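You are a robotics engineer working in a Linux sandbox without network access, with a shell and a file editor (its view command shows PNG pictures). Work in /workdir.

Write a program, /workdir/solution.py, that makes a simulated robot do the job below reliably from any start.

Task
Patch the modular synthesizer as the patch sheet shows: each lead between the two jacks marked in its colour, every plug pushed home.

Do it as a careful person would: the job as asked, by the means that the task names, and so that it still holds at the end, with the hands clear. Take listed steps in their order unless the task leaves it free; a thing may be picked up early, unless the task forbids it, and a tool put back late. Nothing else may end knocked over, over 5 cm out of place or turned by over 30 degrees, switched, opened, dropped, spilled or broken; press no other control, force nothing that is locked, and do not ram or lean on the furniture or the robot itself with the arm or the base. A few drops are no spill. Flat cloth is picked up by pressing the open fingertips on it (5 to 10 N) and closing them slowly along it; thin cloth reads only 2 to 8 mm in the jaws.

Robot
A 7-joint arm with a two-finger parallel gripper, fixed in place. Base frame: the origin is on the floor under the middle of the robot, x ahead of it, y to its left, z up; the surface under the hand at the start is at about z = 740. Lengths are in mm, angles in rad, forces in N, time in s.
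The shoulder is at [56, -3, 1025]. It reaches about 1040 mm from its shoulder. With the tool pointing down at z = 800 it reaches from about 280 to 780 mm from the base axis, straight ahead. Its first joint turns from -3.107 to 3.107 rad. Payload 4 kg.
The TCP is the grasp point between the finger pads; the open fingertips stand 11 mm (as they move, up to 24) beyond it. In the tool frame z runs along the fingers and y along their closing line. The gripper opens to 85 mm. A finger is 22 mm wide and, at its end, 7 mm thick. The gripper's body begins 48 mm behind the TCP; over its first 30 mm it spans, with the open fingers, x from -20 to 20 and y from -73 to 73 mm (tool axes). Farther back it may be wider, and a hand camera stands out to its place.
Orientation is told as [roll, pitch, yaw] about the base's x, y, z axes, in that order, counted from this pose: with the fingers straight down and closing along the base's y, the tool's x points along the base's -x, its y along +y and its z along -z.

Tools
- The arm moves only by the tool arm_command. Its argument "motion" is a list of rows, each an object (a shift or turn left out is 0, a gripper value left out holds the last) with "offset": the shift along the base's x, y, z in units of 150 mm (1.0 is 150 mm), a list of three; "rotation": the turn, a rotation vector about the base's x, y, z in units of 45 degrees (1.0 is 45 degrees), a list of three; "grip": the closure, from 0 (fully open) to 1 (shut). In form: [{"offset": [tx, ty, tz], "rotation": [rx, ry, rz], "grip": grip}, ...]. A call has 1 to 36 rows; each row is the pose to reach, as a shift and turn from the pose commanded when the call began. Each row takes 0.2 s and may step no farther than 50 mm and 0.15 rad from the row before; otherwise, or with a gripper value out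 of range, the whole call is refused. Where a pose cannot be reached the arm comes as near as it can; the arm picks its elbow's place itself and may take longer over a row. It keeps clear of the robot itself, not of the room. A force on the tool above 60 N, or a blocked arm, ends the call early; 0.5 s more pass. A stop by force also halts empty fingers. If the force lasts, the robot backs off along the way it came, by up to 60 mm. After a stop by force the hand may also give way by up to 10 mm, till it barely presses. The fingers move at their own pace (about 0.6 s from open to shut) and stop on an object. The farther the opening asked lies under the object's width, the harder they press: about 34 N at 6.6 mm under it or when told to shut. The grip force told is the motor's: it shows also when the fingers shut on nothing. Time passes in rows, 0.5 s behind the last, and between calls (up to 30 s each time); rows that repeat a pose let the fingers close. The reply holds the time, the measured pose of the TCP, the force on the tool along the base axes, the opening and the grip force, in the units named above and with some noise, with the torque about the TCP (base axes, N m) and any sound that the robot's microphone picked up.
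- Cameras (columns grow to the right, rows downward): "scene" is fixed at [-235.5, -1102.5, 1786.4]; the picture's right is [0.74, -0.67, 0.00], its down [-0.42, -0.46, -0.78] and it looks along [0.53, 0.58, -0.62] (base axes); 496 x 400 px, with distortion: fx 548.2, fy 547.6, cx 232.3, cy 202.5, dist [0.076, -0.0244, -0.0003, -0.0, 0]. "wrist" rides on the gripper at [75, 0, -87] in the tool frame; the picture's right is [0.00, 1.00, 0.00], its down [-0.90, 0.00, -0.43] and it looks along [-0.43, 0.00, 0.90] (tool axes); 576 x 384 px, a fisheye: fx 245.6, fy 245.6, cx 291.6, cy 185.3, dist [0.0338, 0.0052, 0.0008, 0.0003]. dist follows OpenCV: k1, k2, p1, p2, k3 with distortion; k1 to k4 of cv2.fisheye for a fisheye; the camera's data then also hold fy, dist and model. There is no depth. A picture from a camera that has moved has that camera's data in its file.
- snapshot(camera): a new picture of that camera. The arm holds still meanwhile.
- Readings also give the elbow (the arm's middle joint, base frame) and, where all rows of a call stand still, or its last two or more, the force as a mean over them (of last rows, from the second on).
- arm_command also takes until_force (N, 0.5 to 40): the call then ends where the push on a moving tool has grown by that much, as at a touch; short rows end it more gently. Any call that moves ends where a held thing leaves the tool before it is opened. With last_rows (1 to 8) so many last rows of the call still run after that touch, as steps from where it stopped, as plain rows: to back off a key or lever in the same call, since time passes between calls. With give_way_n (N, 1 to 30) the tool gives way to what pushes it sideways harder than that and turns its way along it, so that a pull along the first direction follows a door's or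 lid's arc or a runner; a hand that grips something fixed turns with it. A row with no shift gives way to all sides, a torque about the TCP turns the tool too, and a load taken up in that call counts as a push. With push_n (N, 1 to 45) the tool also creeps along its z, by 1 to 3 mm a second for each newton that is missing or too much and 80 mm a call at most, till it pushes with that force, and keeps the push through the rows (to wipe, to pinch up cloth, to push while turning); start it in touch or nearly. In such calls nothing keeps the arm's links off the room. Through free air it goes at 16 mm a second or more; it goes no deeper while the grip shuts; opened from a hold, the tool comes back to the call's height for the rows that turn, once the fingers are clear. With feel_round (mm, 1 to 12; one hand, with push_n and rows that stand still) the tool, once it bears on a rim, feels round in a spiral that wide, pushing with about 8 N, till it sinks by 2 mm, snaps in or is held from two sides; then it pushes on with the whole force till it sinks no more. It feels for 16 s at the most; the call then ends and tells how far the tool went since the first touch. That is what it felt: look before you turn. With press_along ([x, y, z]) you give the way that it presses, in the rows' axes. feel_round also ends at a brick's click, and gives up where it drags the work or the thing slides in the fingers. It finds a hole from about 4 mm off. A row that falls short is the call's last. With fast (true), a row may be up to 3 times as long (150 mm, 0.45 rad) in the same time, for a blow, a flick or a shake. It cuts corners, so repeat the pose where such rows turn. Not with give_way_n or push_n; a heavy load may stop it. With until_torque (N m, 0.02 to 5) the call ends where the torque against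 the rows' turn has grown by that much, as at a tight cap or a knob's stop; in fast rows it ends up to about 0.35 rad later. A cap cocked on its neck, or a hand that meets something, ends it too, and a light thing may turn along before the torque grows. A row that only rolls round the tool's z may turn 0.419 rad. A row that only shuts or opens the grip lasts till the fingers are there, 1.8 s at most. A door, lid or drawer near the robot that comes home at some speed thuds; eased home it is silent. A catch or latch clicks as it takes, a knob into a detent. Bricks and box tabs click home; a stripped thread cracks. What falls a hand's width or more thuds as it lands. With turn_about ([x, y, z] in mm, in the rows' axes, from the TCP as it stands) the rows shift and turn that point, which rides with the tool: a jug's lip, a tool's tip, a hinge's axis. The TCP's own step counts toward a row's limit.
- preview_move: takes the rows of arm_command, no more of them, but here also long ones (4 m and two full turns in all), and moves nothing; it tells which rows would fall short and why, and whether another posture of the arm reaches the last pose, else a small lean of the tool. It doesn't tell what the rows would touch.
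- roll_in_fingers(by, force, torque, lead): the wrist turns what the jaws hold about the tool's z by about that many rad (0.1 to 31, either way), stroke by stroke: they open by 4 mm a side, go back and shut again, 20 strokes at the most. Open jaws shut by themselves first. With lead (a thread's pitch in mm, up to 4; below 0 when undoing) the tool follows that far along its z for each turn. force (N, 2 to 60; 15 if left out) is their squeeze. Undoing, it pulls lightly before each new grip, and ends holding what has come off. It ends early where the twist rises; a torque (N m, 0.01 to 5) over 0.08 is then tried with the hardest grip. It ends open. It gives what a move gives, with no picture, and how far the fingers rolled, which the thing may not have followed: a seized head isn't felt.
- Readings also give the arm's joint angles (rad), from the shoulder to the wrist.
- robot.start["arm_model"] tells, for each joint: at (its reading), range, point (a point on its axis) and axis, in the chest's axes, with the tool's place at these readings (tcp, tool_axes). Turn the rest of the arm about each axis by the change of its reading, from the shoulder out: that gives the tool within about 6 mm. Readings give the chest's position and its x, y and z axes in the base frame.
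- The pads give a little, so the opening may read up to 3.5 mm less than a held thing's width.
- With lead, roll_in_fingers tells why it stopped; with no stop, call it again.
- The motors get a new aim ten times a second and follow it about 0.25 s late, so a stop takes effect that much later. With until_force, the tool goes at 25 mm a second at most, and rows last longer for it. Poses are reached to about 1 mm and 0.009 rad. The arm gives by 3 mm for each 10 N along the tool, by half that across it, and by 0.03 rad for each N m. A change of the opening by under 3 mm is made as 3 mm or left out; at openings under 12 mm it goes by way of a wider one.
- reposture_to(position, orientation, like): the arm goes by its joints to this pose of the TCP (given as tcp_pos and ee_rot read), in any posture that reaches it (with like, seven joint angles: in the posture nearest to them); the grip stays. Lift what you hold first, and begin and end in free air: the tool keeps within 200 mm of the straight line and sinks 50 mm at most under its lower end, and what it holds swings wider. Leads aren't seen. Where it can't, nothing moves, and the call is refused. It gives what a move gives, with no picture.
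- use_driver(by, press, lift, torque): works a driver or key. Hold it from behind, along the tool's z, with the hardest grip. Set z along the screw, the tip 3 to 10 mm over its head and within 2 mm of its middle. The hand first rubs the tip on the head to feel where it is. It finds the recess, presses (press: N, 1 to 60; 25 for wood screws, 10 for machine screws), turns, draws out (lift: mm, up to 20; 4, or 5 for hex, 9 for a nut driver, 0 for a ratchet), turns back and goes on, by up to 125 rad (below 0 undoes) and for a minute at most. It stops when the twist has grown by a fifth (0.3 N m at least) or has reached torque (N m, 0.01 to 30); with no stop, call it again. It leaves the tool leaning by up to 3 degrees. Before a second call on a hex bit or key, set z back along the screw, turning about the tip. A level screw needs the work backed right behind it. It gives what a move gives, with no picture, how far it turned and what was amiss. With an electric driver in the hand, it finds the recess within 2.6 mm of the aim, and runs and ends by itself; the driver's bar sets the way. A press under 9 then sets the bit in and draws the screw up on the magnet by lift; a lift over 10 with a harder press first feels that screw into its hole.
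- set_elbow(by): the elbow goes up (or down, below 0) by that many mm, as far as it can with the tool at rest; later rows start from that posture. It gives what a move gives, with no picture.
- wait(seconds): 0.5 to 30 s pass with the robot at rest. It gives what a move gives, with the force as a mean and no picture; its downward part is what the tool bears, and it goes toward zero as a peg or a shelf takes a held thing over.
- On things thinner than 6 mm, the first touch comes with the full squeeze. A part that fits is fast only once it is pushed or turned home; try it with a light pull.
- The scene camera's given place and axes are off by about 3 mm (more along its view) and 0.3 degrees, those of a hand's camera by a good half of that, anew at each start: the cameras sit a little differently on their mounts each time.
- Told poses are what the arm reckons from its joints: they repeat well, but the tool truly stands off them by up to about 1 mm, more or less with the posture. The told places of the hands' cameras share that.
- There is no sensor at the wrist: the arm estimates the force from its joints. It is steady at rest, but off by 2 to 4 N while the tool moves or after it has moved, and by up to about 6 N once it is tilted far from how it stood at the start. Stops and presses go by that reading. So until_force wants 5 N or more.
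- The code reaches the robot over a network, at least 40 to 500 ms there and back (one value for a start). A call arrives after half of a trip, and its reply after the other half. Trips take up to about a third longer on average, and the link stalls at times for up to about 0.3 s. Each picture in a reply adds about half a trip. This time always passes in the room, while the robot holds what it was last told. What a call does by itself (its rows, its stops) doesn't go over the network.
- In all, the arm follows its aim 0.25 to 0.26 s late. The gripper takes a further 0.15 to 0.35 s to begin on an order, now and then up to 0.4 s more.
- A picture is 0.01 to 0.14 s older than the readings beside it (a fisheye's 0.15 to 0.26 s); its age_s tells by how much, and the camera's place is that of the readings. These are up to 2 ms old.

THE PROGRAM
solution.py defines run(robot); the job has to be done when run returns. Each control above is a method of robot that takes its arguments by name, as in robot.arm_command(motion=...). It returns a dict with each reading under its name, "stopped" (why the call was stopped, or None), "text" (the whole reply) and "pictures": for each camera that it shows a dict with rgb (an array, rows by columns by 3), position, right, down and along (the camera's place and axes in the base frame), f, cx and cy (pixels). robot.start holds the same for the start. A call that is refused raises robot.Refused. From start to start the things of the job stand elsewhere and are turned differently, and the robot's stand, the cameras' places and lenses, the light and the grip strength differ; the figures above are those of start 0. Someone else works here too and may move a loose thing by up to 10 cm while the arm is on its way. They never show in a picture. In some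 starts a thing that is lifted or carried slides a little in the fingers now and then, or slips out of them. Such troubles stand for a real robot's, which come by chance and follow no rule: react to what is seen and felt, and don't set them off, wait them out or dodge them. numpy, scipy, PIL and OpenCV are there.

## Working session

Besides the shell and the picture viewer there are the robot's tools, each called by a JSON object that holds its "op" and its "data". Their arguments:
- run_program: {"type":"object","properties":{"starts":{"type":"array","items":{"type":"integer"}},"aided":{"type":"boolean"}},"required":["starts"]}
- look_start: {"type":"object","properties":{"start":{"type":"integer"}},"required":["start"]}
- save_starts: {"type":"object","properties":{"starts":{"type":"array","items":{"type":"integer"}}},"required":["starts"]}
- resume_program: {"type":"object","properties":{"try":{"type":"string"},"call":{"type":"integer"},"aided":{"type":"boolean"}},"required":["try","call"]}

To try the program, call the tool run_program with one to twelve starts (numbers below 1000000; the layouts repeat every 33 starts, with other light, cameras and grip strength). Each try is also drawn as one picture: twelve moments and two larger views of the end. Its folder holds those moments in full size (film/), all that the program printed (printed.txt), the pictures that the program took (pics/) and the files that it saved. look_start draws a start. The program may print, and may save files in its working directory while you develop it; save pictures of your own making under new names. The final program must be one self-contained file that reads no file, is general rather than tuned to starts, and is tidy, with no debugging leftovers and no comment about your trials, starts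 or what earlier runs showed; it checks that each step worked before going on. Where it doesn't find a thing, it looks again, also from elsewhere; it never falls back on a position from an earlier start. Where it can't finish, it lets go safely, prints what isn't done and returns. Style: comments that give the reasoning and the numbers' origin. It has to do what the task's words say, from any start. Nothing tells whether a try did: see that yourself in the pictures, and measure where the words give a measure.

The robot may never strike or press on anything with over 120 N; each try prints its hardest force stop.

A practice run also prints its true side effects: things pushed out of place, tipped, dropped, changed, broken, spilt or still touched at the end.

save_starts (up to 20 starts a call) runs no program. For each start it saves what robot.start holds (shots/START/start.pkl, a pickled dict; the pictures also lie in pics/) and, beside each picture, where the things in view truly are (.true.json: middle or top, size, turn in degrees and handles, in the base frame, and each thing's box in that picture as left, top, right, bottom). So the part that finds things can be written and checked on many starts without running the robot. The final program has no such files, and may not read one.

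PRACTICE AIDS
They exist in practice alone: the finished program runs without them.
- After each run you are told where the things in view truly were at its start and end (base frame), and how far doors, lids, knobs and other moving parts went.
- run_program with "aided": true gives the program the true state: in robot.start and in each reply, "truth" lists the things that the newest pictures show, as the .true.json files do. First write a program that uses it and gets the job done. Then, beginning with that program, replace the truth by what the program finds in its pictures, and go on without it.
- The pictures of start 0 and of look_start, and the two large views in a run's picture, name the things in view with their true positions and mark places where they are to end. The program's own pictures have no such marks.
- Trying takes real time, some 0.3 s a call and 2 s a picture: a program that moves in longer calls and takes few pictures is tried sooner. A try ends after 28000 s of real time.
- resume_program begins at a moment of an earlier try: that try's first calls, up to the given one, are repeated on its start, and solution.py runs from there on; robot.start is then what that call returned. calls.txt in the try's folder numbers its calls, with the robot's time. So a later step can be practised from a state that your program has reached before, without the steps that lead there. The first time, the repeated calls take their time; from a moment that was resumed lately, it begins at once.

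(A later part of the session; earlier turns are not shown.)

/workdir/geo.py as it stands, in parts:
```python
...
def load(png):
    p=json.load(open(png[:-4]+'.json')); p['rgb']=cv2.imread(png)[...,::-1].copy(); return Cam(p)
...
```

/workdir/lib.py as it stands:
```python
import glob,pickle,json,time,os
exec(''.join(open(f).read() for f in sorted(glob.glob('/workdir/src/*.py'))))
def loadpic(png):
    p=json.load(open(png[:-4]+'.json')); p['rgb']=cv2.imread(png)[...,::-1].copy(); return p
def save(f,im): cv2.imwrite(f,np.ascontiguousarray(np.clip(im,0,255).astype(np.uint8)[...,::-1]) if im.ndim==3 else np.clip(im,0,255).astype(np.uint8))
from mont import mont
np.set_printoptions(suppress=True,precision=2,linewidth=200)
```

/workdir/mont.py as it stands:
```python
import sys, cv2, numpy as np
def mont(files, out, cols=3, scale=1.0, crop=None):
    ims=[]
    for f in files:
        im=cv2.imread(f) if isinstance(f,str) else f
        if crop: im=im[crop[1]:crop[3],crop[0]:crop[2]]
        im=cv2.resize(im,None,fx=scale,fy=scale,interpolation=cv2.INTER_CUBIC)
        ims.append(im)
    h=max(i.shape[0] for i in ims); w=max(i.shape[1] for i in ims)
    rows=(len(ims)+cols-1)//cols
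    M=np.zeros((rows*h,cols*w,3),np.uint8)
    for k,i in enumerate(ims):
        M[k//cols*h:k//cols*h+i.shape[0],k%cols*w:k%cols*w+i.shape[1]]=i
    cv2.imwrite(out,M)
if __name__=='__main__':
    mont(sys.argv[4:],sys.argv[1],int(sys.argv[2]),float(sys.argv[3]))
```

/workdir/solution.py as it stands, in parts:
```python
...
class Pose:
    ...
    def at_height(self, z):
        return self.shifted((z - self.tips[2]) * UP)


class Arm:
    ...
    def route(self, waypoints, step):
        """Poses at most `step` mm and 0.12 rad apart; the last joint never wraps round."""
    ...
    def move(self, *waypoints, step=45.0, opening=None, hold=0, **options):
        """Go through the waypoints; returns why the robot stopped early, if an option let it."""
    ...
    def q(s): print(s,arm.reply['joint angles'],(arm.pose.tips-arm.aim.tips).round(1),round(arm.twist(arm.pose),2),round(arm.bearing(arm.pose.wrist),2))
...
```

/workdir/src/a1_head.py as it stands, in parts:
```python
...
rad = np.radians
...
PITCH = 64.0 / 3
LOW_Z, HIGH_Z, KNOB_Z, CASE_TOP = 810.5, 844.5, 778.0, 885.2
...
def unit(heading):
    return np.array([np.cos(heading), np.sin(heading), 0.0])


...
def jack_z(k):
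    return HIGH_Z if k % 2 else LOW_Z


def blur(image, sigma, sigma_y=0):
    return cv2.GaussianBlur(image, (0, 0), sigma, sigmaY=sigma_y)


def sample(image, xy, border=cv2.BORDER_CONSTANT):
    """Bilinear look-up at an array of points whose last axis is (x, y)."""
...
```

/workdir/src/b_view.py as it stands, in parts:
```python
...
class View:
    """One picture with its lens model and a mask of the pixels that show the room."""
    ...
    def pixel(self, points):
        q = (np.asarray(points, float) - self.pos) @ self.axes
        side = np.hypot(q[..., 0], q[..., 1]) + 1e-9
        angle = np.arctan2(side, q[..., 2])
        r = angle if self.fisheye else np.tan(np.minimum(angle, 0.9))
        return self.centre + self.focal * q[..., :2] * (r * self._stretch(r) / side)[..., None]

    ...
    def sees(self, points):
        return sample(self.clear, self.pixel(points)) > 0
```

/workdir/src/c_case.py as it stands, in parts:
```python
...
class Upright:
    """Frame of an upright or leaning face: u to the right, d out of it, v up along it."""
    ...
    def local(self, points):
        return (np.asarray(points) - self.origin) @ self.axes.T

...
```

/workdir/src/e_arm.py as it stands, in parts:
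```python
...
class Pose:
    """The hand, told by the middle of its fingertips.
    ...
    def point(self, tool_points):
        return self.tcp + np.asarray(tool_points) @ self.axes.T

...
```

```bash
cd /workdir; cat > data.py <<'E'
from lib import *
def true_plugs(s):
    T=json.load(open(f'shots/{s%33}/pics/000_scene.true.json'))['things']+json.load(open(f'shots/{s%33}/pics/000_wrist.true.json'))['things']
    x,y,h=pickle.load(open('cases.pkl','rb'))[s%33]; f=Upright(x,y,h)
    P={}
    for t in T:
        if 'plug' in t['name']:
            c=t['name'].split()[0]; p=np.array(t['centre'])+[0,0,.5]
            if not any(np.linalg.norm(p-q)<5 for q,_ in P.setdefault(c,[])): P[c].append((p,rad(t['yaw']+90)))
    for c in P: P[c].sort(key=lambda q:abs(f.local(q[0])[0]))
    def ext(a,b,c):
        if len(P.get(a,[]))<2: P[a]=[(2*P[b][i][0]-P[c][i][0],P[b][i][1]) for i in (0,1)]
    ext('pink','yellow','red'); ext('green','blue','purple')
    return P,f
def survey(s):
    fs=sorted(glob.glob(f'runs/008_start{s}/pics/*wrist.png'))
    return [View(loadpic(p),85 if i==0 else 24) for i,p in enumerate(fs)]
SS=(0,1,3,5,8,11,14,16)
E
python3 - <<'E'
from data import *
for s in SS:
    P,f=true_plugs(s); V=survey(s)
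    print('start',s)
    for i,cols in ((2,('red','yellow','pink')),(4,('green','blue','purple','orange'))):
        if i>=len(V): continue
        v=V[i]; out=[]
        for c in cols:
            vals=[]
            for p,h in P[c]:
                pts=p+np.outer(np.linspace(-12,6,10),unit(h))
                pts=np.concatenate([pts+k*unit(h+np.pi/2) for k in (-2.5,-1,0,1,2.5)])
                vals.append(sample(v.rgb,v.pixel(pts)))
            out.append(f"{c} {np.median(np.concatenate(vals),0).astype(int)}")
        p,h=P[cols[1]][0]; q=(p+P[cols[1]][1][0])/2
        w=np.median(sample(v.rgb,v.pixel(q+np.outer(np.linspace(-100,20,30),unit(h))-[0,0,5])),0).astype(int)
        sg=-1 if i==2 else 1
        t=np.median(sample(v.rgb,v.pixel(f.point(sg*np.linspace(60,150,20),60,740))),0).astype(int)
        ch=np.median(sample(v.rgb,v.pixel(f.point(sg*171,np.linspace(-80,-20,20),830))),0).astype(int)
        print('  ',*out,'wood',w,'table',t,'cheek',ch)
E
```

```text
start 0
   red [156  60  49] yellow [222 175  65] pink [210 121 126] wood [190 149  99] table [139 144 134] cheek [63 44 32]
   green [100 160  98] blue [ 96 129 180] purple [135  97 147] orange [223 120  62] wood [218 176 121] table [139 146 139] cheek [89 58 37]
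start 1
   red [202  72  60] yellow [254 204  82] pink [250 141 148] wood [233 175 120] table [157 152 144] cheek [84 51 35]
   green [ 96 144  91] blue [ 98 122 169] purple [147 102 150] orange [238 134  79] wood [221 169 120] table [148 145 139] cheek [77 47 31]
start 3
   red [214  82  67] yellow [254 229 100] pink [254 155 166] wood [254 200 142] table [188 181 174] cheek [92 56 38]
   green [125 171 112] blue [125 144 197] purple [187 133 184] orange [254 181 124] wood [254 205 150] table [176 172 165] cheek [115  72  49]
start 5
   red [183  75  63] yellow [223 174  73] pink [189 113 106] wood [223 176 121] table [158 161 153] cheek [82 56 43]
   green [ 82 121  76] blue [ 85 113 164] purple [137  99 152] orange [230 140  87] wood [203 160 113] table [135 136 131] cheek [70 44 31]
start 8
   red [202  78  66] yellow [254 234 109] pink [255 172 186] wood [254 200 142] table [199 202 201] cheek [91 59 43]
   green [156 231 163] blue [128 163 230] purple [147  94 159] orange [235 125  73] wood [255 248 194] table [202 213 221] cheek [144  95  70]Traceback (most recent call last):
  File "<stdin>", line 3, in <module>
  File "/workdir/data.py", line 13, in true_plugs
    ext('pink','yellow','red'); ext('green','blue','purple')
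    ~~~^^^^^^^^^^^^^^^^^^^^^^^
  File "/workdir/data.py", line 12, in ext
    if len(P.get(a,[]))<2: P[a]=[(2*P[b][i][0]-P[c][i][0],P[b][i][1]) for i in (0,1)]
                                               ~~~~^^^
IndexError: list index out of range
```

```bash
cd /workdir; python3 - <<'E'
import re
s=open('data.py').read()
s=s.replace("""    def ext(a,b,c):
        if len(P.get(a,[]))<2: P[a]=[(2*P[b][i][0]-P[c][i][0],P[b][i][1]) for i in (0,1)]
    ext('pink','yellow','red'); ext('green','blue','purple')
""","""    for sg,order in ((1,('red','yellow','pink')),(-1,('green','blue','purple','orange'))):
        k=next(i for i,c in enumerate(order) if len(P.get(c,[]))==2); p,h=P[order[k]][0]; stp=(P[order[k]][1][0]-p)
        stp=30*sg*unit(h+np.pi/2)
        for i,c in enumerate(order):
            if len(P.get(c,[]))<2: P[c]=[(p+stp*(2*(i-k)+j),h) for j in (0,1)]
""")
s+='''
def topdown(v,centre,heading,w,h,z=753.5,res=1.0,img=None):
    a,b=np.meshgrid(np.arange(-w/2,w/2,1/res),np.arange(h/2,-h/2,-1/res))
    pts=np.array([centre[0],centre[1],z])+a[...,None]*unit(heading-np.pi/2)+b[...,None]*unit(heading)
    return sample(v.rgb if img is None else img,v.pixel(pts))
'''
open('data.py','w').write(s)
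E
python3 - <<'E'
from data import *
L=[]
for s in (8,3,11,16):
    P,f=true_plugs(s); V=survey(s)
    for i,c in ((2,'yellow'),(4,'purple'),(5,'blue')):
        p,h=P[c][0]
        L.append(topdown(V[i],p-20*unit(h),h,280,130,res=2)[...,::-1].astype(np.uint8))
mont(L,'v/s.png',3)
E
```

```text
(no output)
```

View /workdir/v/s.png

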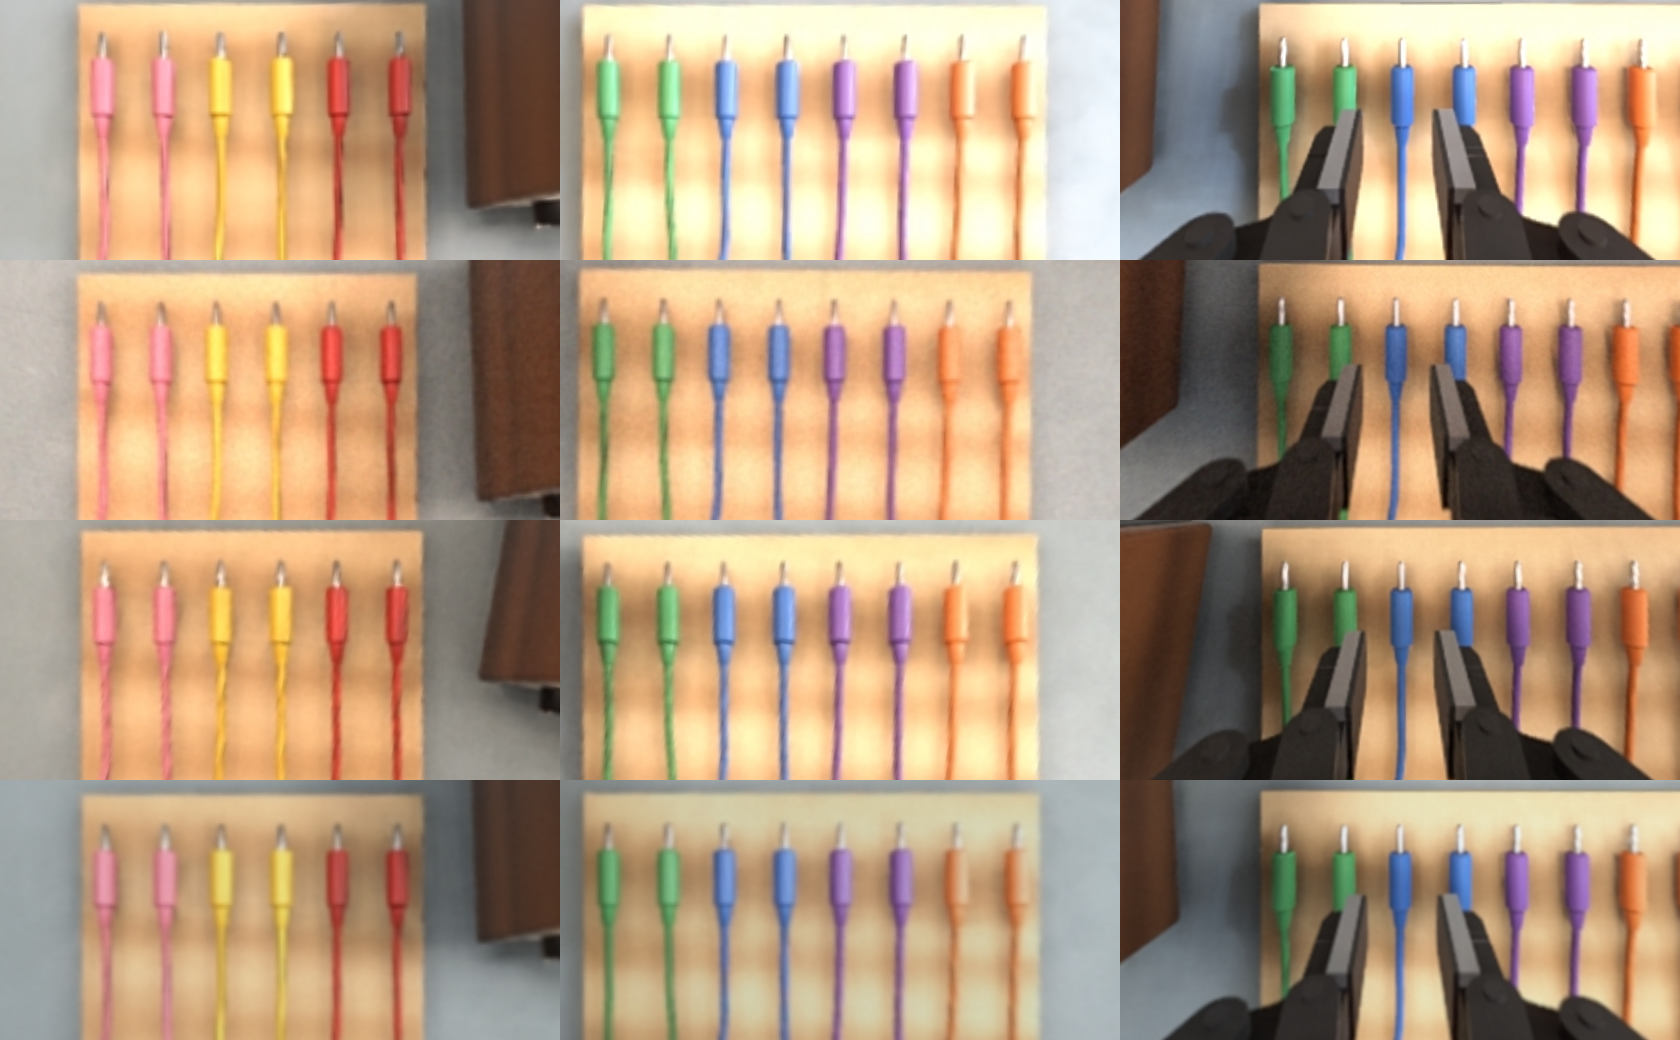

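```bash
cd /workdir; cat > t2.py <<'E'
from data import *
import matplotlib; matplotlib.use('Agg')
E
python3 -c "import matplotlib; print(matplotlib.__version__)"; python3 - <<'E'
from data import *
def chroma(rgb):
    l=np.log(rgb+10); return np.stack([l[...,0]-l[...,1],l[...,2]-l[...,1]],-1)
C={'red':(0,0,255),'pink':(200,150,255),'yellow':(0,220,220),'orange':(0,128,255),'green':(0,200,0),'blue':(255,80,0),'purple':(200,0,160),'wood':(60,90,120),'table':(128,128,128),'cheek':(0,0,0)}
ims=[np.full((700,700,3),255,np.uint8) for _ in range(2)]
acc={}
for s in SS:
    P,f=true_plugs(s); V=survey(s)
    for i,cols in ((2,('red','yellow','pink')),(3,('red','yellow','pink')),(4,('green','blue','purple','orange')),(5,('green','blue','purple','orange'))):
        if i>=len(V): continue
        v=V[i]; im=ims[i%2]
        def put(n,pts):
            ok=v.sees(pts)
            if ok.mean()<.7: return
            c=chroma(sample(v.rgb,v.pixel(pts[ok]))).mean(0); acc.setdefault((n,i%2),[]).append(c)
            cv2.circle(im,(int(280+c[0]*280),int(280-c[1]*280)),4,C[n],-1)
        for c in cols:
            for p,h in P[c]:
                pts=p+np.outer(np.linspace(-12,6,10),unit(h))
                put(c,np.concatenate([pts+k*unit(h+np.pi/2) for k in (-2.5,-1,0,1,2.5)]))
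            p,h=P[c][0]; q=(p+P[c][1][0])/2
            put('wood',q+np.outer(np.linspace(-20,20,30),unit(h))-[0,0,5])
        sg=-1 if i<4 else 1
        put('table',f.point(sg*np.linspace(120,170,20),40,740)); put('cheek',f.point(sg*171,np.linspace(-80,-20,20),830))
for k,v in sorted(acc.items()): print(k,np.mean(v,0),np.std(v,0))
mont(ims,'v/s.png',2)
E
```

```text
('blue', 0) [-0.21  0.31] [0.05 0.03]
('blue', 1) [-0.34  0.42] [0.05 0.02]
('cheek', 0) [ 0.38 -0.28] [0.04 0.05]
('cheek', 1) [ 0.44 -0.38] [0.04 0.05]
('green', 0) [-0.37 -0.43] [0.03 0.04]
('green', 1) [-0.5  -0.44] [0.04 0.04]
('orange', 0) [ 0.46 -0.46] [0.1  0.08]
('orange', 1) [ 0.64 -0.62] [0.07 0.09]
('pink', 0) [0.47 0.01] [0.04 0.02]
('pink', 1) [0.56 0.03] [0.04 0.04]
('purple', 0) [0.32 0.38] [0.04 0.04]
('purple', 1) [0.38 0.48] [0.02 0.05]
('red', 0) [ 0.88 -0.14] [0.05 0.04]
('red', 1) [ 1.07 -0.17] [0.03 0.04]
('table', 0) [-0.01 -0.03] [0.03 0.03]
('table', 1) [-0.01 -0.03] [0.03 0.03]
('wood', 0) [ 0.24 -0.33] [0.03 0.03]
('wood', 1) [ 0.25 -0.34] [0.04 0.04]
('yellow', 0) [ 0.16 -0.78] [0.05 0.08]
('yellow', 1) [ 0.26 -1.06] [0.03 0.06]Traceback (most recent call last):
  File "<string>", line 1, in <module>
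    import matplotlib; print(matplotlib.__version__)
    ^^^^^^^^^^^^^^^^^
ModuleNotFoundError: No module named 'matplotlib'
```

View /workdir/v/s.png

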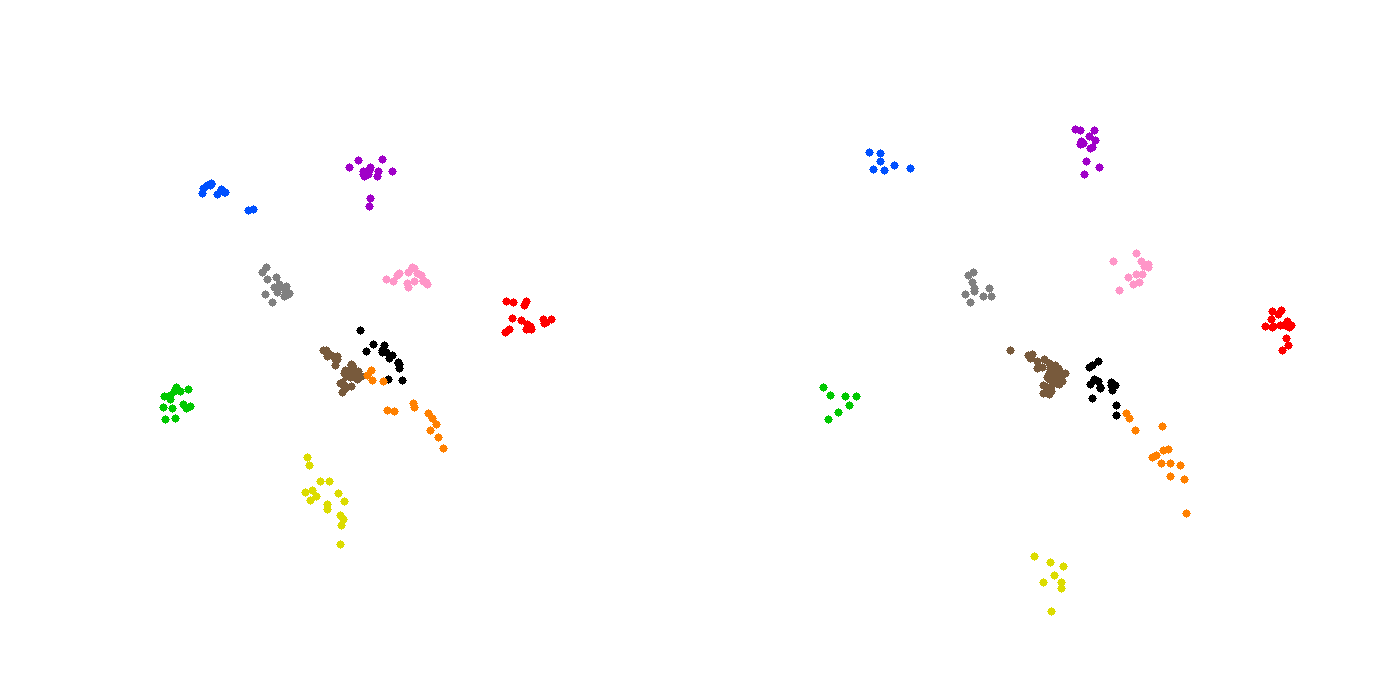

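```bash
cd /workdir; ls runs/008_start8/film runs/007_start26/film; python3 - <<'E'
from data import *
import glob
for f in sorted(glob.glob('runs/007_start26/film/*'))[:2]: print(f, cv2.imread(f).shape if f.endswith('png') else '')
L=[]
for s in (0,5,11,26):
    v=View(loadpic(f'shots/{s}/pics/000_scene.png')); w=View(loadpic(f'shots/{s}/pics/000_wrist.png'))
    c=v.pixel(w.tcp+w.tool_axes@[20,0,-90]); k=6
    M=np.array([[k,0,330-k*c[0]],[0,k,400-k*c[1]]]); im=cv2.warpAffine(np.clip(255*(v.rgb/255)**.6,0,255),M,(660,800),flags=cv2.INTER_CUBIC).clip(0,255).astype(np.uint8)[...,::-1].copy()
    def box(lo,hi,col):
        cs=np.array([[x,y,z] for x in (lo[0],hi[0]) for y in (lo[1],hi[1]) for z in (lo[2],hi[2])])
        px=v.pixel(w.tcp+cs@w.tool_axes.T)*k+M[:,2]
        for i in range(8):
            for j in (1,2,4):
                if i&j==0: cv2.line(im,tuple(px[i].astype(int)),tuple(px[i|j].astype(int)),col,1)
    box((55,-20,-127),(95,20,-87),(0,0,255))
    L.append(im)
mont(L[:3],'v/s.png',3)
E
```

```text
runs/007_start26/film:
00_0s.png
01_7s.png
02_12s.png
03_17s.png
04_23s.png
05_29s.png
06_36s.png
07_41s.png
08_47s.png
09_52s.png
10_60s.png
11_60s.png

runs/008_start8/film:
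00_0s.png
01_0s.png
02_11s.png
03_11s.png
04_18s.png
05_18s.png
06_26s.png
07_26s.png
08_33s.png
09_33s.png
10_34s.png
11_34s.png
runs/007_start26/film/00_0s.png (400, 640, 3)
runs/007_start26/film/01_7s.png (400, 640, 3)
```

View /workdir/v/s.png

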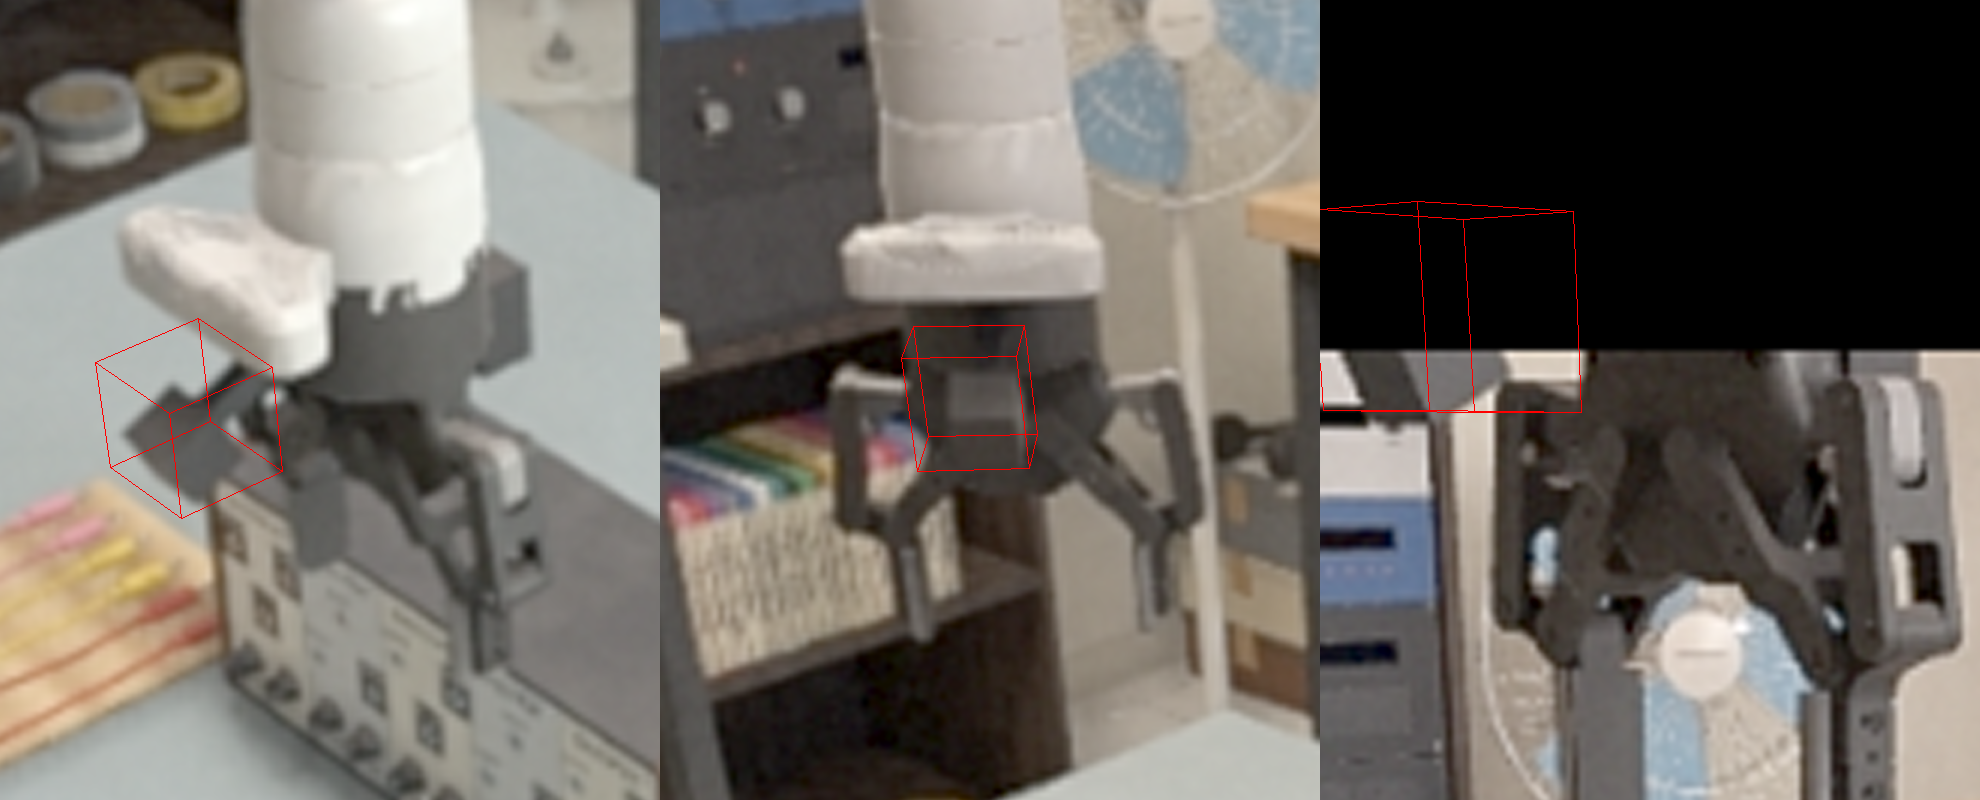

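```bash
cd /workdir; python3 - <<'E'
from data import *
s=16; P,f=true_plugs(s); V=survey(s)
def face_img(v,g,res=2,w=260,lo=720,hi=1070):
    u,z=np.meshgrid(np.arange(-w,w,1/res),np.arange(hi,lo,-1/res)); return sample(v.rgb,v.pixel(g.point(u,0,z)))
# fit plane by photo-consistency between overview, hover and sheet views
from scipy.optimize import minimize
for s in (16,5,0):
    P,f=true_plugs(s); V=survey(s); sc=View(loadpic(f'runs/008_start{s}/pics/000_scene.png'))
    vs=[V[0],V[4],V[6],sc]
    u,z=np.meshgrid(np.arange(-200,200,2.),np.arange(1030,745,-2.))
    def cost(p,sig):
        g=Upright(*f.point(414,p[0],0)[:2],f.heading+p[1]/100,p[2]/100); pts=g.point(u,0,z)
        I=[sample(v.grey,v.pixel(pts)) for v in vs]; I=[blur(i,sig)-blur(i,8) for i in I]; M=[v.sees(pts) for v in vs]
        c=0
        for k in (0,1,3):
            m=M[k]&M[2]
            if m.sum()>500: c-=np.corrcoef(I[k][m],I[2][m])[0,1]
        return c
    best=min(((cost([d,h,l],3),[d,h,l]) for d in range(-170,-60,12) for h in (-15,-7,0,7,15) for l in (25,35,45)))
    r=minimize(cost,best[1],args=(2,),method='Nelder-Mead',options=dict(initial_simplex=best[1]+np.vstack([np.zeros(3),5*np.eye(3)])))
    r=minimize(cost,r.x,args=(.8,),method='Nelder-Mead',options=dict(initial_simplex=r.x+np.vstack([np.zeros(3),2*np.eye(3)])))
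    p=r.x; print(s,p,r.fun,np.degrees(p[2]/100))
    if s==16:
        g=Upright(*f.point(414,p[0],0)[:2],f.heading+p[1]/100,p[2]/100)
        im=face_img(V[6],g,3).astype(np.uint8)[...,::-1].copy()
        for a in range(-250,260,50): cv2.line(im,((a+260)*3,0),((a+260)*3,12),(0,0,255)); cv2.putText(im,str(a),((a+260)*3,25),0,.5,(0,0,255))
        for a in range(740,1070,20): cv2.line(im,(0,(1070-a)*3),(12,(1070-a)*3),(0,0,255)); cv2.putText(im,str(a),(14,(1070-a)*3),0,.5,(0,0,255))
        cv2.imwrite('v/s.png',im)
E
```

```text
16 [-106.5    -0.69   56.4 ] -1.1368870455161542 32.31712128848129
5 [-44.72  -9.65  52.35] -1.7990832734737647 29.99179022111841
0 [-78.78  -3.05  49.01] -2.0177364184414834 28.078880949599405
```

View /workdir/v/s.png

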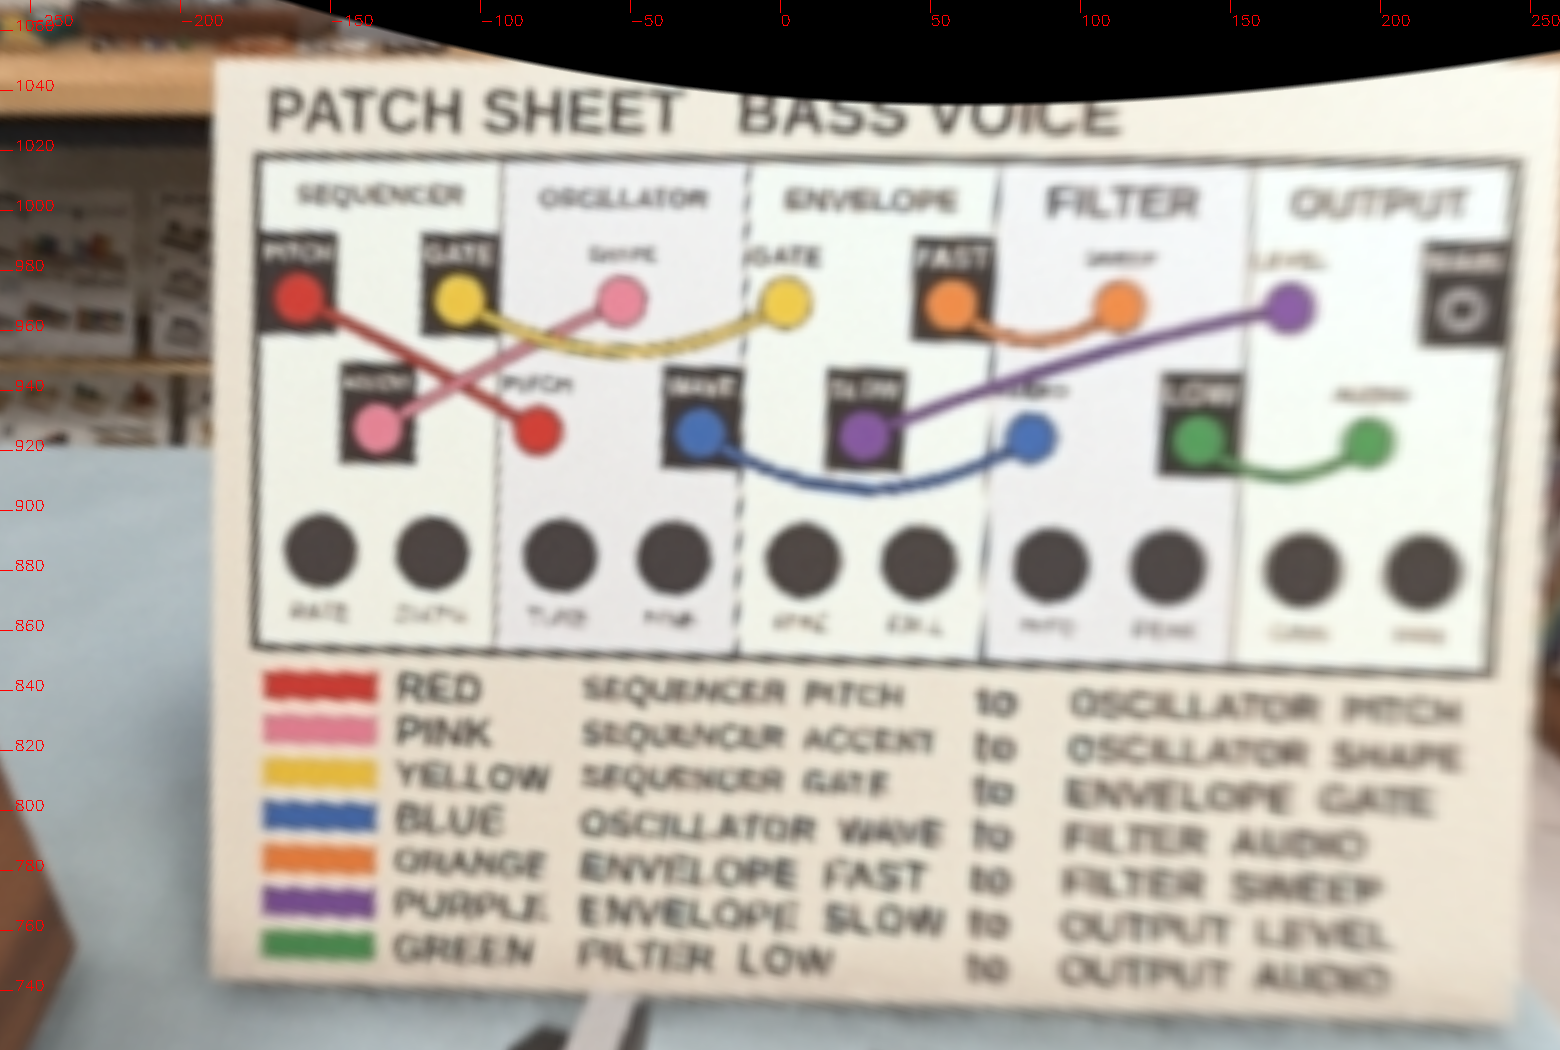

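```bash
cd /workdir; python3 - <<'E'
from data import *
s=16; P,f=true_plugs(s); V=survey(s); v=V[6]
p=[-106.5,-0.69,56.4]; g=Upright(*f.point(414,p[0],0)[:2],f.heading+p[1]/100,p[2]/100)
def px(x,y): return v.pixel(g.point(x/3-260,0,1070-y/3))
dots={-7:(298,299),-6:(377,427),-5:(460,301),-4:(538,431),-3:(621,302),-2:(700,433),-1:(785,303),0:(865,436),1:(951,305),2:(1030,438),3:(1119,306),4:(1198,441),5:(1289,308),6:(1367,442),7:(1462,310)}
knobs=[(321,550),(432,553),(560,555),(674,557),(804,560),(918,562),(1051,565),(1168,567),(1303,570),(1423,572)]
ku=[64*m+s for m in range(-2,3) for s in (-15,15)]
def res(q):
    G=Upright(*q[:4]); sc,v0,w,kz=q[4:8]
    r=[v.pixel(G.point(sc*k*PITCH,0,v0+sc*(jack_z(k)-LOW_Z)))-px(*dots[k]) for k in dots]
    r+=[v.pixel(G.point(sc*u,0,kz))-px(*k) for u,k in zip(ku,knobs)]
    r+=[v.pixel(G.point(-w,0,741))-px(209,979),v.pixel(G.point(w,0,741))-px(1516,1022)]
    return np.concatenate(r)
r=least_squares(res,[*g.xy,g.heading,g.lean,1.25,930,210,880]); q=r.x; print(q,np.degrees(q[3]),np.abs(r.fun).max(),f.local([*q[:2],740]),np.degrees(q[2]-f.heading))
G=Upright(*q[:4])
def loc(x,y):
    ray=v.ray(px(x,y))@G.axes.T; e=G.local(v.pos); return (e-ray*e[1]/ray[1])[[0,2]].round(1)
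for n,xy in dict(TL=(214,60),fTL=(257,156),fTR=(1521,161),fBR=(1492,672),fBL=(254,649),labTL=(661,366),labBR=(742,468),mod=(879,200),title0=(268,90),title1=(1122,137),sw0=(263,673),sw1=(378,700),sw2=(376,961),t1=(397,690),t2=(550,778),t3=(583,690),t4=(930,830),to0=(975,703),to1=(1016,703),t5=(1072,705),t6=(1440,755),kn=(358,550),dot=(811,303),kl=(320,612)).items(): print(n,loc(*xy))
E
```

```text
[883.53 176.89   0.78   0.53   1.24 926.32 213.49 885.77] 30.356833842932925 0.4257947759985541 [ 435.95 -101.63  740.  ] -2.4560272447117333
TL [-213.4 1044.8]
fTL [-199.1 1014.1]
fTR [ 201.9 1015.5]
fBR [200.7 854.2]
fBL [-198.9  852.6]
labTL [-66.2 947.8]
labBR [-39.3 915.2]
mod [   2.4 1001.6]
title0 [-195.6 1035.3]
title1 [  78.3 1022.1]
sw0 [-195.8  844.7]
sw1 [-157.3  836.6]
sw2 [-157.  749.]
t1 [-151.   840.1]
t2 [-99.9 812.1]
t3 [-89.6 841.6]
t4 [ 24.6 798.3]
to0 [ 37.9 840.3]
to1 [ 51.  840.6]
t5 [ 68.9 840.4]
t6 [185.8 827.1]
kn [-164.5  886.2]
dot [-18.4 968.6]
kl [-177.   865.4]
```

```bash
cd /workdir; cat runs/008_start14/printed.txt | cut -c1-200 | head; cat runs/008_start14/calls.txt; for s in 1 3 5 8 11 16; do echo $s; grep -v '^0\.' runs/008_start$s/printed.txt; done; python3 - <<'E'
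from data import *
P,f=true_plugs(14); print(f.xy,np.degrees(f.heading))
st=pickle.load(open('shots/14/start.pkl','rb')); m=st['arm_model']; print(m)
for u in (290,250,200):
    p=Pose(f.point(u,60,920),f.heading,rad(15)); print(p.wrist,np.linalg.norm(p.wrist-[60,0,1025]))
E
```

```text
unwound [-0.665, 0.147, -0.033, 1.641, 0.003, 1.36, 0.66] [0. 0. 0.] 0.66 -0.63
look [-1.349, 0.152, -0.255, 2.36, -0.885, 0.572, 1.866] [0. 0. 0.] 1.13 -1.11
0.9509406454646435 [ 451.26018035 -213.85918275] 0.026650835803538938 [-0.38526811  5.44115727  0.26582747  2.43779106] 30.287830221630625
Traceback (most recent call last):
  File "solution.py", line 442, in run
    arm.move(arm.aim.at_height(920),first(Pose(f.point(u,60,920),f.heading,rad(15)) for u in (290,250,200)),hold=2); arm.look(); q('right')
1 11.2 s reposture_to
2 13.6 s arm_command
3 13.7 s snapshot
4 17.1 s arm_command
5 17.2 s snapshot
6 19.6 s arm_command
7 19.7 s snapshot
8 23.4 s arm_command
1
unwound [-0.131, 0.136, 0.798, 1.689, -0.098, 1.356, 0.119] [0. 0. 0.] -0.01 -0.81
look [-0.082, -0.033, 0.733, 2.48, 0.084, 0.251, -0.079] [0. 0. 0.] -0.02 -0.81
right [-1.304, 0.386, 0.38, 1.789, -0.443, 0.864, 1.094] [0. 0. 0.] 0.76 -1.58
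sheet [-1.93, 0.581, 0.024, 2.309, -2.162, 0.99, 2.906] [0. 0. 0.] 0.86 -1.94
3
unwound [0.19, 0.337, -0.878, 1.52, 0.258, 1.41, -0.26] [0. 0. 0.] -0.0 0.82
look [-0.016, 0.143, -0.897, 2.429, 0.93, 0.148, -0.922] [0. 0. 0.] -0.0 0.82
right [-0.548, 0.749, -1.173, 1.635, 0.707, 0.997, 0.054] [0. 0. 0.] 0.69 0.13
sheet [-0.604, 0.698, -0.579, 2.22, 0.684, -0.67, 0.108] [0. 0. 0.] 0.74 -0.18
5
unwound [-0.41, 0.414, 0.998, 1.445, -0.346, 1.468, 0.67] [0. 0. 0.] 0.33 -1.06
look [-0.555, 0.236, 0.883, 2.318, -1.171, 0.536, 1.656] [0. 0. 0.] 0.56 -1.29
right [-1.148, 0.82, 0.949, 1.26, -0.909, 1.314, 1.379] [0. 0. 0.] 0.86 -1.6
sheet [-1.51, 0.819, 0.583, 1.801, -1.997, 1.176, 2.347] [0. 0. 0.] 0.89 -1.88
8
unwound [-0.239, 0.347, 0.993, 1.52, -0.29, 1.429, 0.476] [0. 0. 0.] 0.17 -0.93
look [-0.211, 0.157, 0.984, 2.409, -1.154, 0.354, 1.44] [0. 0. 0.] 0.31 -1.08
right [-0.984, 0.717, 1.009, 1.496, -0.89, 1.215, 1.389] [0. 0. 0.] 0.79 -1.55
sheet [-1.389, 0.757, 0.667, 2.037, -2.1, 1.23, 2.464] [0. 0. 0.] 0.82 -1.85
11
unwound [0.593, 0.164, 0.253, 1.621, -0.04, 1.365, -0.497] [0. 0. 0.] -0.55 0.38
look [1.204, 0.12, 0.443, 2.395, 0.89, 0.473, -1.712] [0. 0. 0.] -0.97 0.81
right [-0.201, 0.089, 0.326, 2.18, -0.195, 0.646, 0.496] [0. 0. 0.] 0.33 -0.5
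sheet [1.185, 0.887, 1.21, 2.475, -0.969, -0.305, -0.298] [0. 0. 0.] -1.34 0.39
16
unwound [0.26, 0.579, -0.867, 1.199, 0.431, 1.545, -0.232] [0. 0. 0.] 0.1 0.72
look [-0.147, 0.485, -1.077, 2.159, 1.183, 0.426, -0.977] [0. 0. 0.] 0.15 0.67
right [-0.367, 0.963, -1.21, 1.26, 0.862, 1.203, 0.079] [0. 0. 0.] 0.66 0.16
sheet [-0.312, 0.738, -0.34, 1.915, 0.819, -0.592, -0.215] [0. 0. 0.] 0.63 -0.08
[ 448.74 -216.77] 1.3581245050763173
{'at': [2.06682, -0.38118, 1.30044, 1.57568, 0.36687, 1.66557, 2.39075], 'range': [[-3.05433, 3.05433], [-2.19911, 2.19911], [-3.05433, 3.05433], [0.03491, 2.53073], [-3.05433, 3.05433], [-2.04204, 2.04204], [-3.05433, 3.05433]], 'point': [[60.0, 0.0, -128.4], [64.7, 2.6, 0.0], [107.6, -63.2, 195.3], [140.6, -127.9, 392.8], [288.3, 17.7, 414.9], [365.4, 89.7, 424.9], [365.1, 90.0, 257.5]], 'axis': [[0.0, 0.0, 1.0], [-0.8795, -0.476, 0.0], [-0.1771, 0.3272, -0.9282], [-0.6606, 0.6596, 0.3585], [-0.7287, -0.6783, -0.0947], [-0.6815, 0.7319, 0.0015], [0.0009, -0.0012, 1.0]], 'slides': [False, False, False, False, False, False, False], 'tcp': [365.0, 90.2, 115.4], 'tool_axes': [[-1.0, 0.0011, 0.0009], [0.0011, 1.0, 0.0012], [-0.0009, 0.0012, -1.0]]}
[ 309.21 -510.16 1242.62] 608.0521240884158
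[ 308.26 -470.17 1242.62] 574.502885555486
[ 307.08 -420.18 1242.62] 533.8176564994006
```

```bash
cd /workdir; python3 mont.py v/s.png 3 0.8 $(ls runs/008_start14/film/*.png | tail -6)
```

```text
(no output)
```

View /workdir/v/s.png

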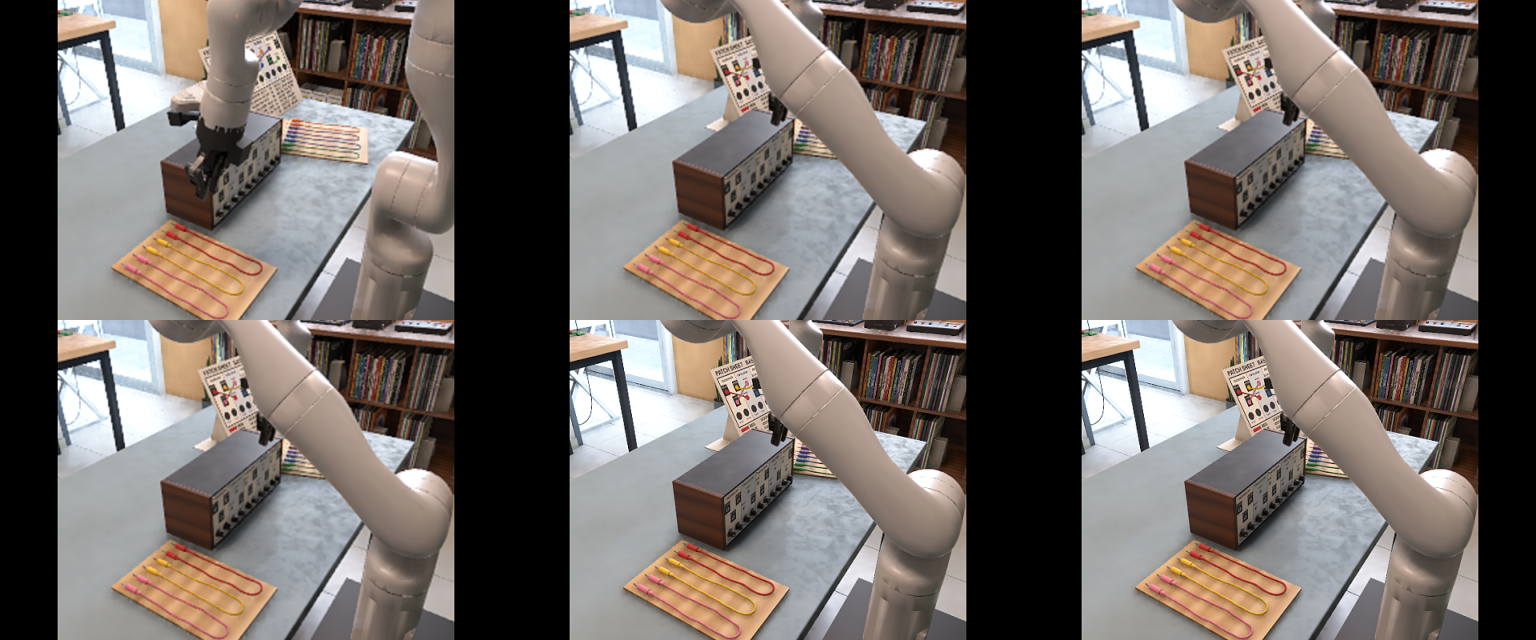

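```bash
cd /workdir; cat src/*.py > solution.py; cat >> solution.py <<'E'
def run(robot):
    print(list(robot.start))
    robot.start.setdefault('arm_model',{'point':[[60,0,0]]})
    arm=Arm(robot); arm.opening=24
    f=Upright(451.26,-213.86,0.0266)
    print(arm.reply['joint angles'],arm.reply['elbow'],arm.pose.tips.round())
    arm.move(arm.aim.at_height(920))
    R=arm.route([Pose(f.point(290,60,920),f.heading,rad(15))],90)
    for p in R:
        try: arm.move(p)
        except Trouble as e: print(e, arm.reply['text'][:400])
        print(arm.reply['joint angles'],arm.reply['elbow'],(arm.pose.tips-p.tips).round())
    for by in (30,100):
        r=robot.set_elbow(by=by); print(r['joint angles'],r['elbow'],r['t'],r['text'][:100])
E
```

```text
(no output)
```

{"op": "resume_program", "data": {"try": "008_start14", "call": 6}}

```text
start 14: the program ran to its end; ended at 29 s after 10 calls; force stops 0; side effects: none; picture: runs/009_start14/film.png
truly, at the start (base frame, mm): red synthesizer lead middle [381.0, 7.0, 750.0]; red mini jack plug middle [504.0, 22.0, 753.0], turned -90.0 degrees; red mini jack plug middle [504.0, -8.0, 753.0], turned -90.0 degrees; orange synthesizer lead middle [416.0, -670.0, 750.0]; orange mini jack plug middle [528.0, -618.0, 753.0], turned -72.0 degrees; orange mini jack plug middle [537.0, -647.0, 753.0], turned -72.0 degrees; blue synthesizer lead middle [380.0, -559.0, 750.0]; blue mini jack plug middle [493.0, -508.0, 753.0], turned -72.0 degrees; blue mini jack plug middle [502.0, -536.0, 753.0], turned -72.0 degrees; purple synthesizer lead middle [398.0, -615.0, 750.0]; purple mini jack plug middle [510.0, -563.0, 753.0], turned -72.0 degrees; purple mini jack plug middle [520.0, -592.0, 753.0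], turned -72.0 degrees; yellow synthesizer lead middle [381.0, 65.0, 750.0]; yellow mini jack plug middle [504.0, 80.0, 753.0], turned -90.0 degrees; yellow mini jack plug middle [504.0, 50.0, 753.0], turned -90.0 degrees; green synthesizer lead middle [363.0, -505.0, 750.0]
truly, at the end (base frame, mm): red synthesizer lead middle [381.0, 7.0, 750.0]; red mini jack plug middle [504.0, 22.0, 753.0], turned -90.0 degrees; red mini jack plug middle [504.0, -8.0, 753.0], turned -90.0 degrees; orange synthesizer lead middle [416.0, -670.0, 750.0]; orange mini jack plug middle [528.0, -618.0, 753.0], turned -72.0 degrees; orange mini jack plug middle [537.0, -647.0, 753.0], turned -72.0 degrees; blue synthesizer lead middle [380.0, -559.0, 750.0]; blue mini jack plug middle [493.0, -508.0, 753.0], turned -72.0 degrees; blue mini jack plug middle [502.0, -536.0, 753.0], turned -72.0 degrees; purple synthesizer lead middle [398.0, -615.0, 750.0]; purple mini jack plug middle [510.0, -563.0, 753.0], turned -72.0 degrees; purple mini jack plug middle [520.0, -592.0, 753.0], turned -72.0 degrees; yellow synthesizer lead middle [381.0, 65.0, 750.0]; yellow mini jack plug middle [504.0, 80.0, 753.0], turned -90.0 degrees; yellow mini jack plug middle [504.0, 50.0, 753.0], turned -90.0 degrees; green synthesizer lead middle [363.0, -505.0, 750.0]
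int angles', 'elbow', "joints allow a turn about the tool's z of", 'chest position', 'chest axes', 'pictures', 'arm_model']
[-2.393, -0.698, -2.248, 1.979, -0.892, 0.691, 0.674] [250.0, 197.9, 1344.0] [504.  79. 800.]
[-2.416, -0.459, -2.032, 1.894, -0.597, 0.935, 0.649] [193.9, 138.1, 1399.0] [0. 1. 0.]
[-2.641, -0.433, -2.035, 1.925, -0.634, 0.932, 0.909] [213.0, 100.0, 1404.0] [0. 0. 0.]
[-2.92, -0.454, -2.082, 1.883, -0.668, 0.979, 1.15] [241.2, 55.9, 1401.1] [-0.  1.  0.]
[-3.061, -0.66, -1.838, 1.787, -0.908, 1.218, 1.511] [320.9, 33.9, 1354.0] [ 1. -0.  1.]
the arm fell short of its aim t: 26.0
tcp_pos: [436.1, -271.4, 944.3]
ee_rot: [0.0, 0.224, -3.117]
force: [-0.6, -0.1, 1.9]
wrist_torque: [0.07, 0.02, 0.16]
grip_width: 23.9
gripper_force: 0.0
joint angles: [-3.061, -0.883, -1.56, 1.765, -1.115, 1.482, 1.695]
elbow: [387.2, 37.9, 1287.0]
out of reach, approached as far as the arm can: row 1 (row 1: joint 1 at its end (1 is at the shoulder); short by 26.0 mm and 0.0 rad)
joints
[-3.061, -0.883, -1.56, 1.765, -1.115, 1.482, 1.695] [387.2, 37.9, 1287.0] [13. 67.  0.]
the arm fell short of its aim t: 26.8
tcp_pos: [437.1, -272.1, 945.5]
ee_rot: [0.007, 0.228, -3.116]
force: [-0.9, -0.4, 1.4]
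wrist_torque: [0.0, 0.1, 0.17]
grip_width: 23.9
gripper_force: 0.0
joint angles: [-3.058, -0.881, -1.557, 1.768, -1.119, 1.475, 1.698]
elbow: [386.1, 39.0, 1287.9]
out of reach, approached as far as the arm can: row 1 (row 1: joint 1 at its end (1 is at the shoulder); short by 38.0 mm and 0.0 rad)
joint
[-3.058, -0.881, -1.557, 1.768, -1.119, 1.475, 1.698] [386.1, 39.0, 1287.9] [ 29. 150.   2.]
the arm fell short of its aim t: 27.6
tcp_pos: [437.4, -273.2, 945.1]
ee_rot: [0.007, 0.228, -3.116]
force: [-1.7, -0.8, 1.9]
wrist_torque: [0.06, 0.01, 0.17]
grip_width: 23.9
gripper_force: 0.1
joint angles: [-3.06, -0.881, -1.559, 1.765, -1.119, 1.477, 1.696]
elbow: [386.9, 38.0, 1287.1]
out of reach, approached as far as the arm can: row 1 (row 1: joint 1 at its end (1 is at the shoulder); short by 39.0 mm and 0.0 rad)
join
[-3.06, -0.881, -1.559, 1.765, -1.119, 1.477, 1.696] [386.9, 38.0, 1287.1] [ 44. 232.   1.]
[-3.06, -0.881, -1.559, 1.765, -1.119, 1.477, 1.696] [386.9, 38.0, 1287.1] 28.4 t: 28.4
tcp_pos: [437.4, -273.2, 945.1]
ee_rot: [0.007, 0.228, -3.116]
force: [-1.8, -0.8, 1.9]
wris
[-3.06, -0.881, -1.559, 1.765, -1.119, 1.477, 1.696] [386.9, 38.0, 1287.1] 29.3 t: 29.3
tcp_pos: [437.4, -273.2, 945.2]
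ee_rot: [0.007, 0.228, -3.116]
force: [-1.7, -0.8, 1.8]
wris
```

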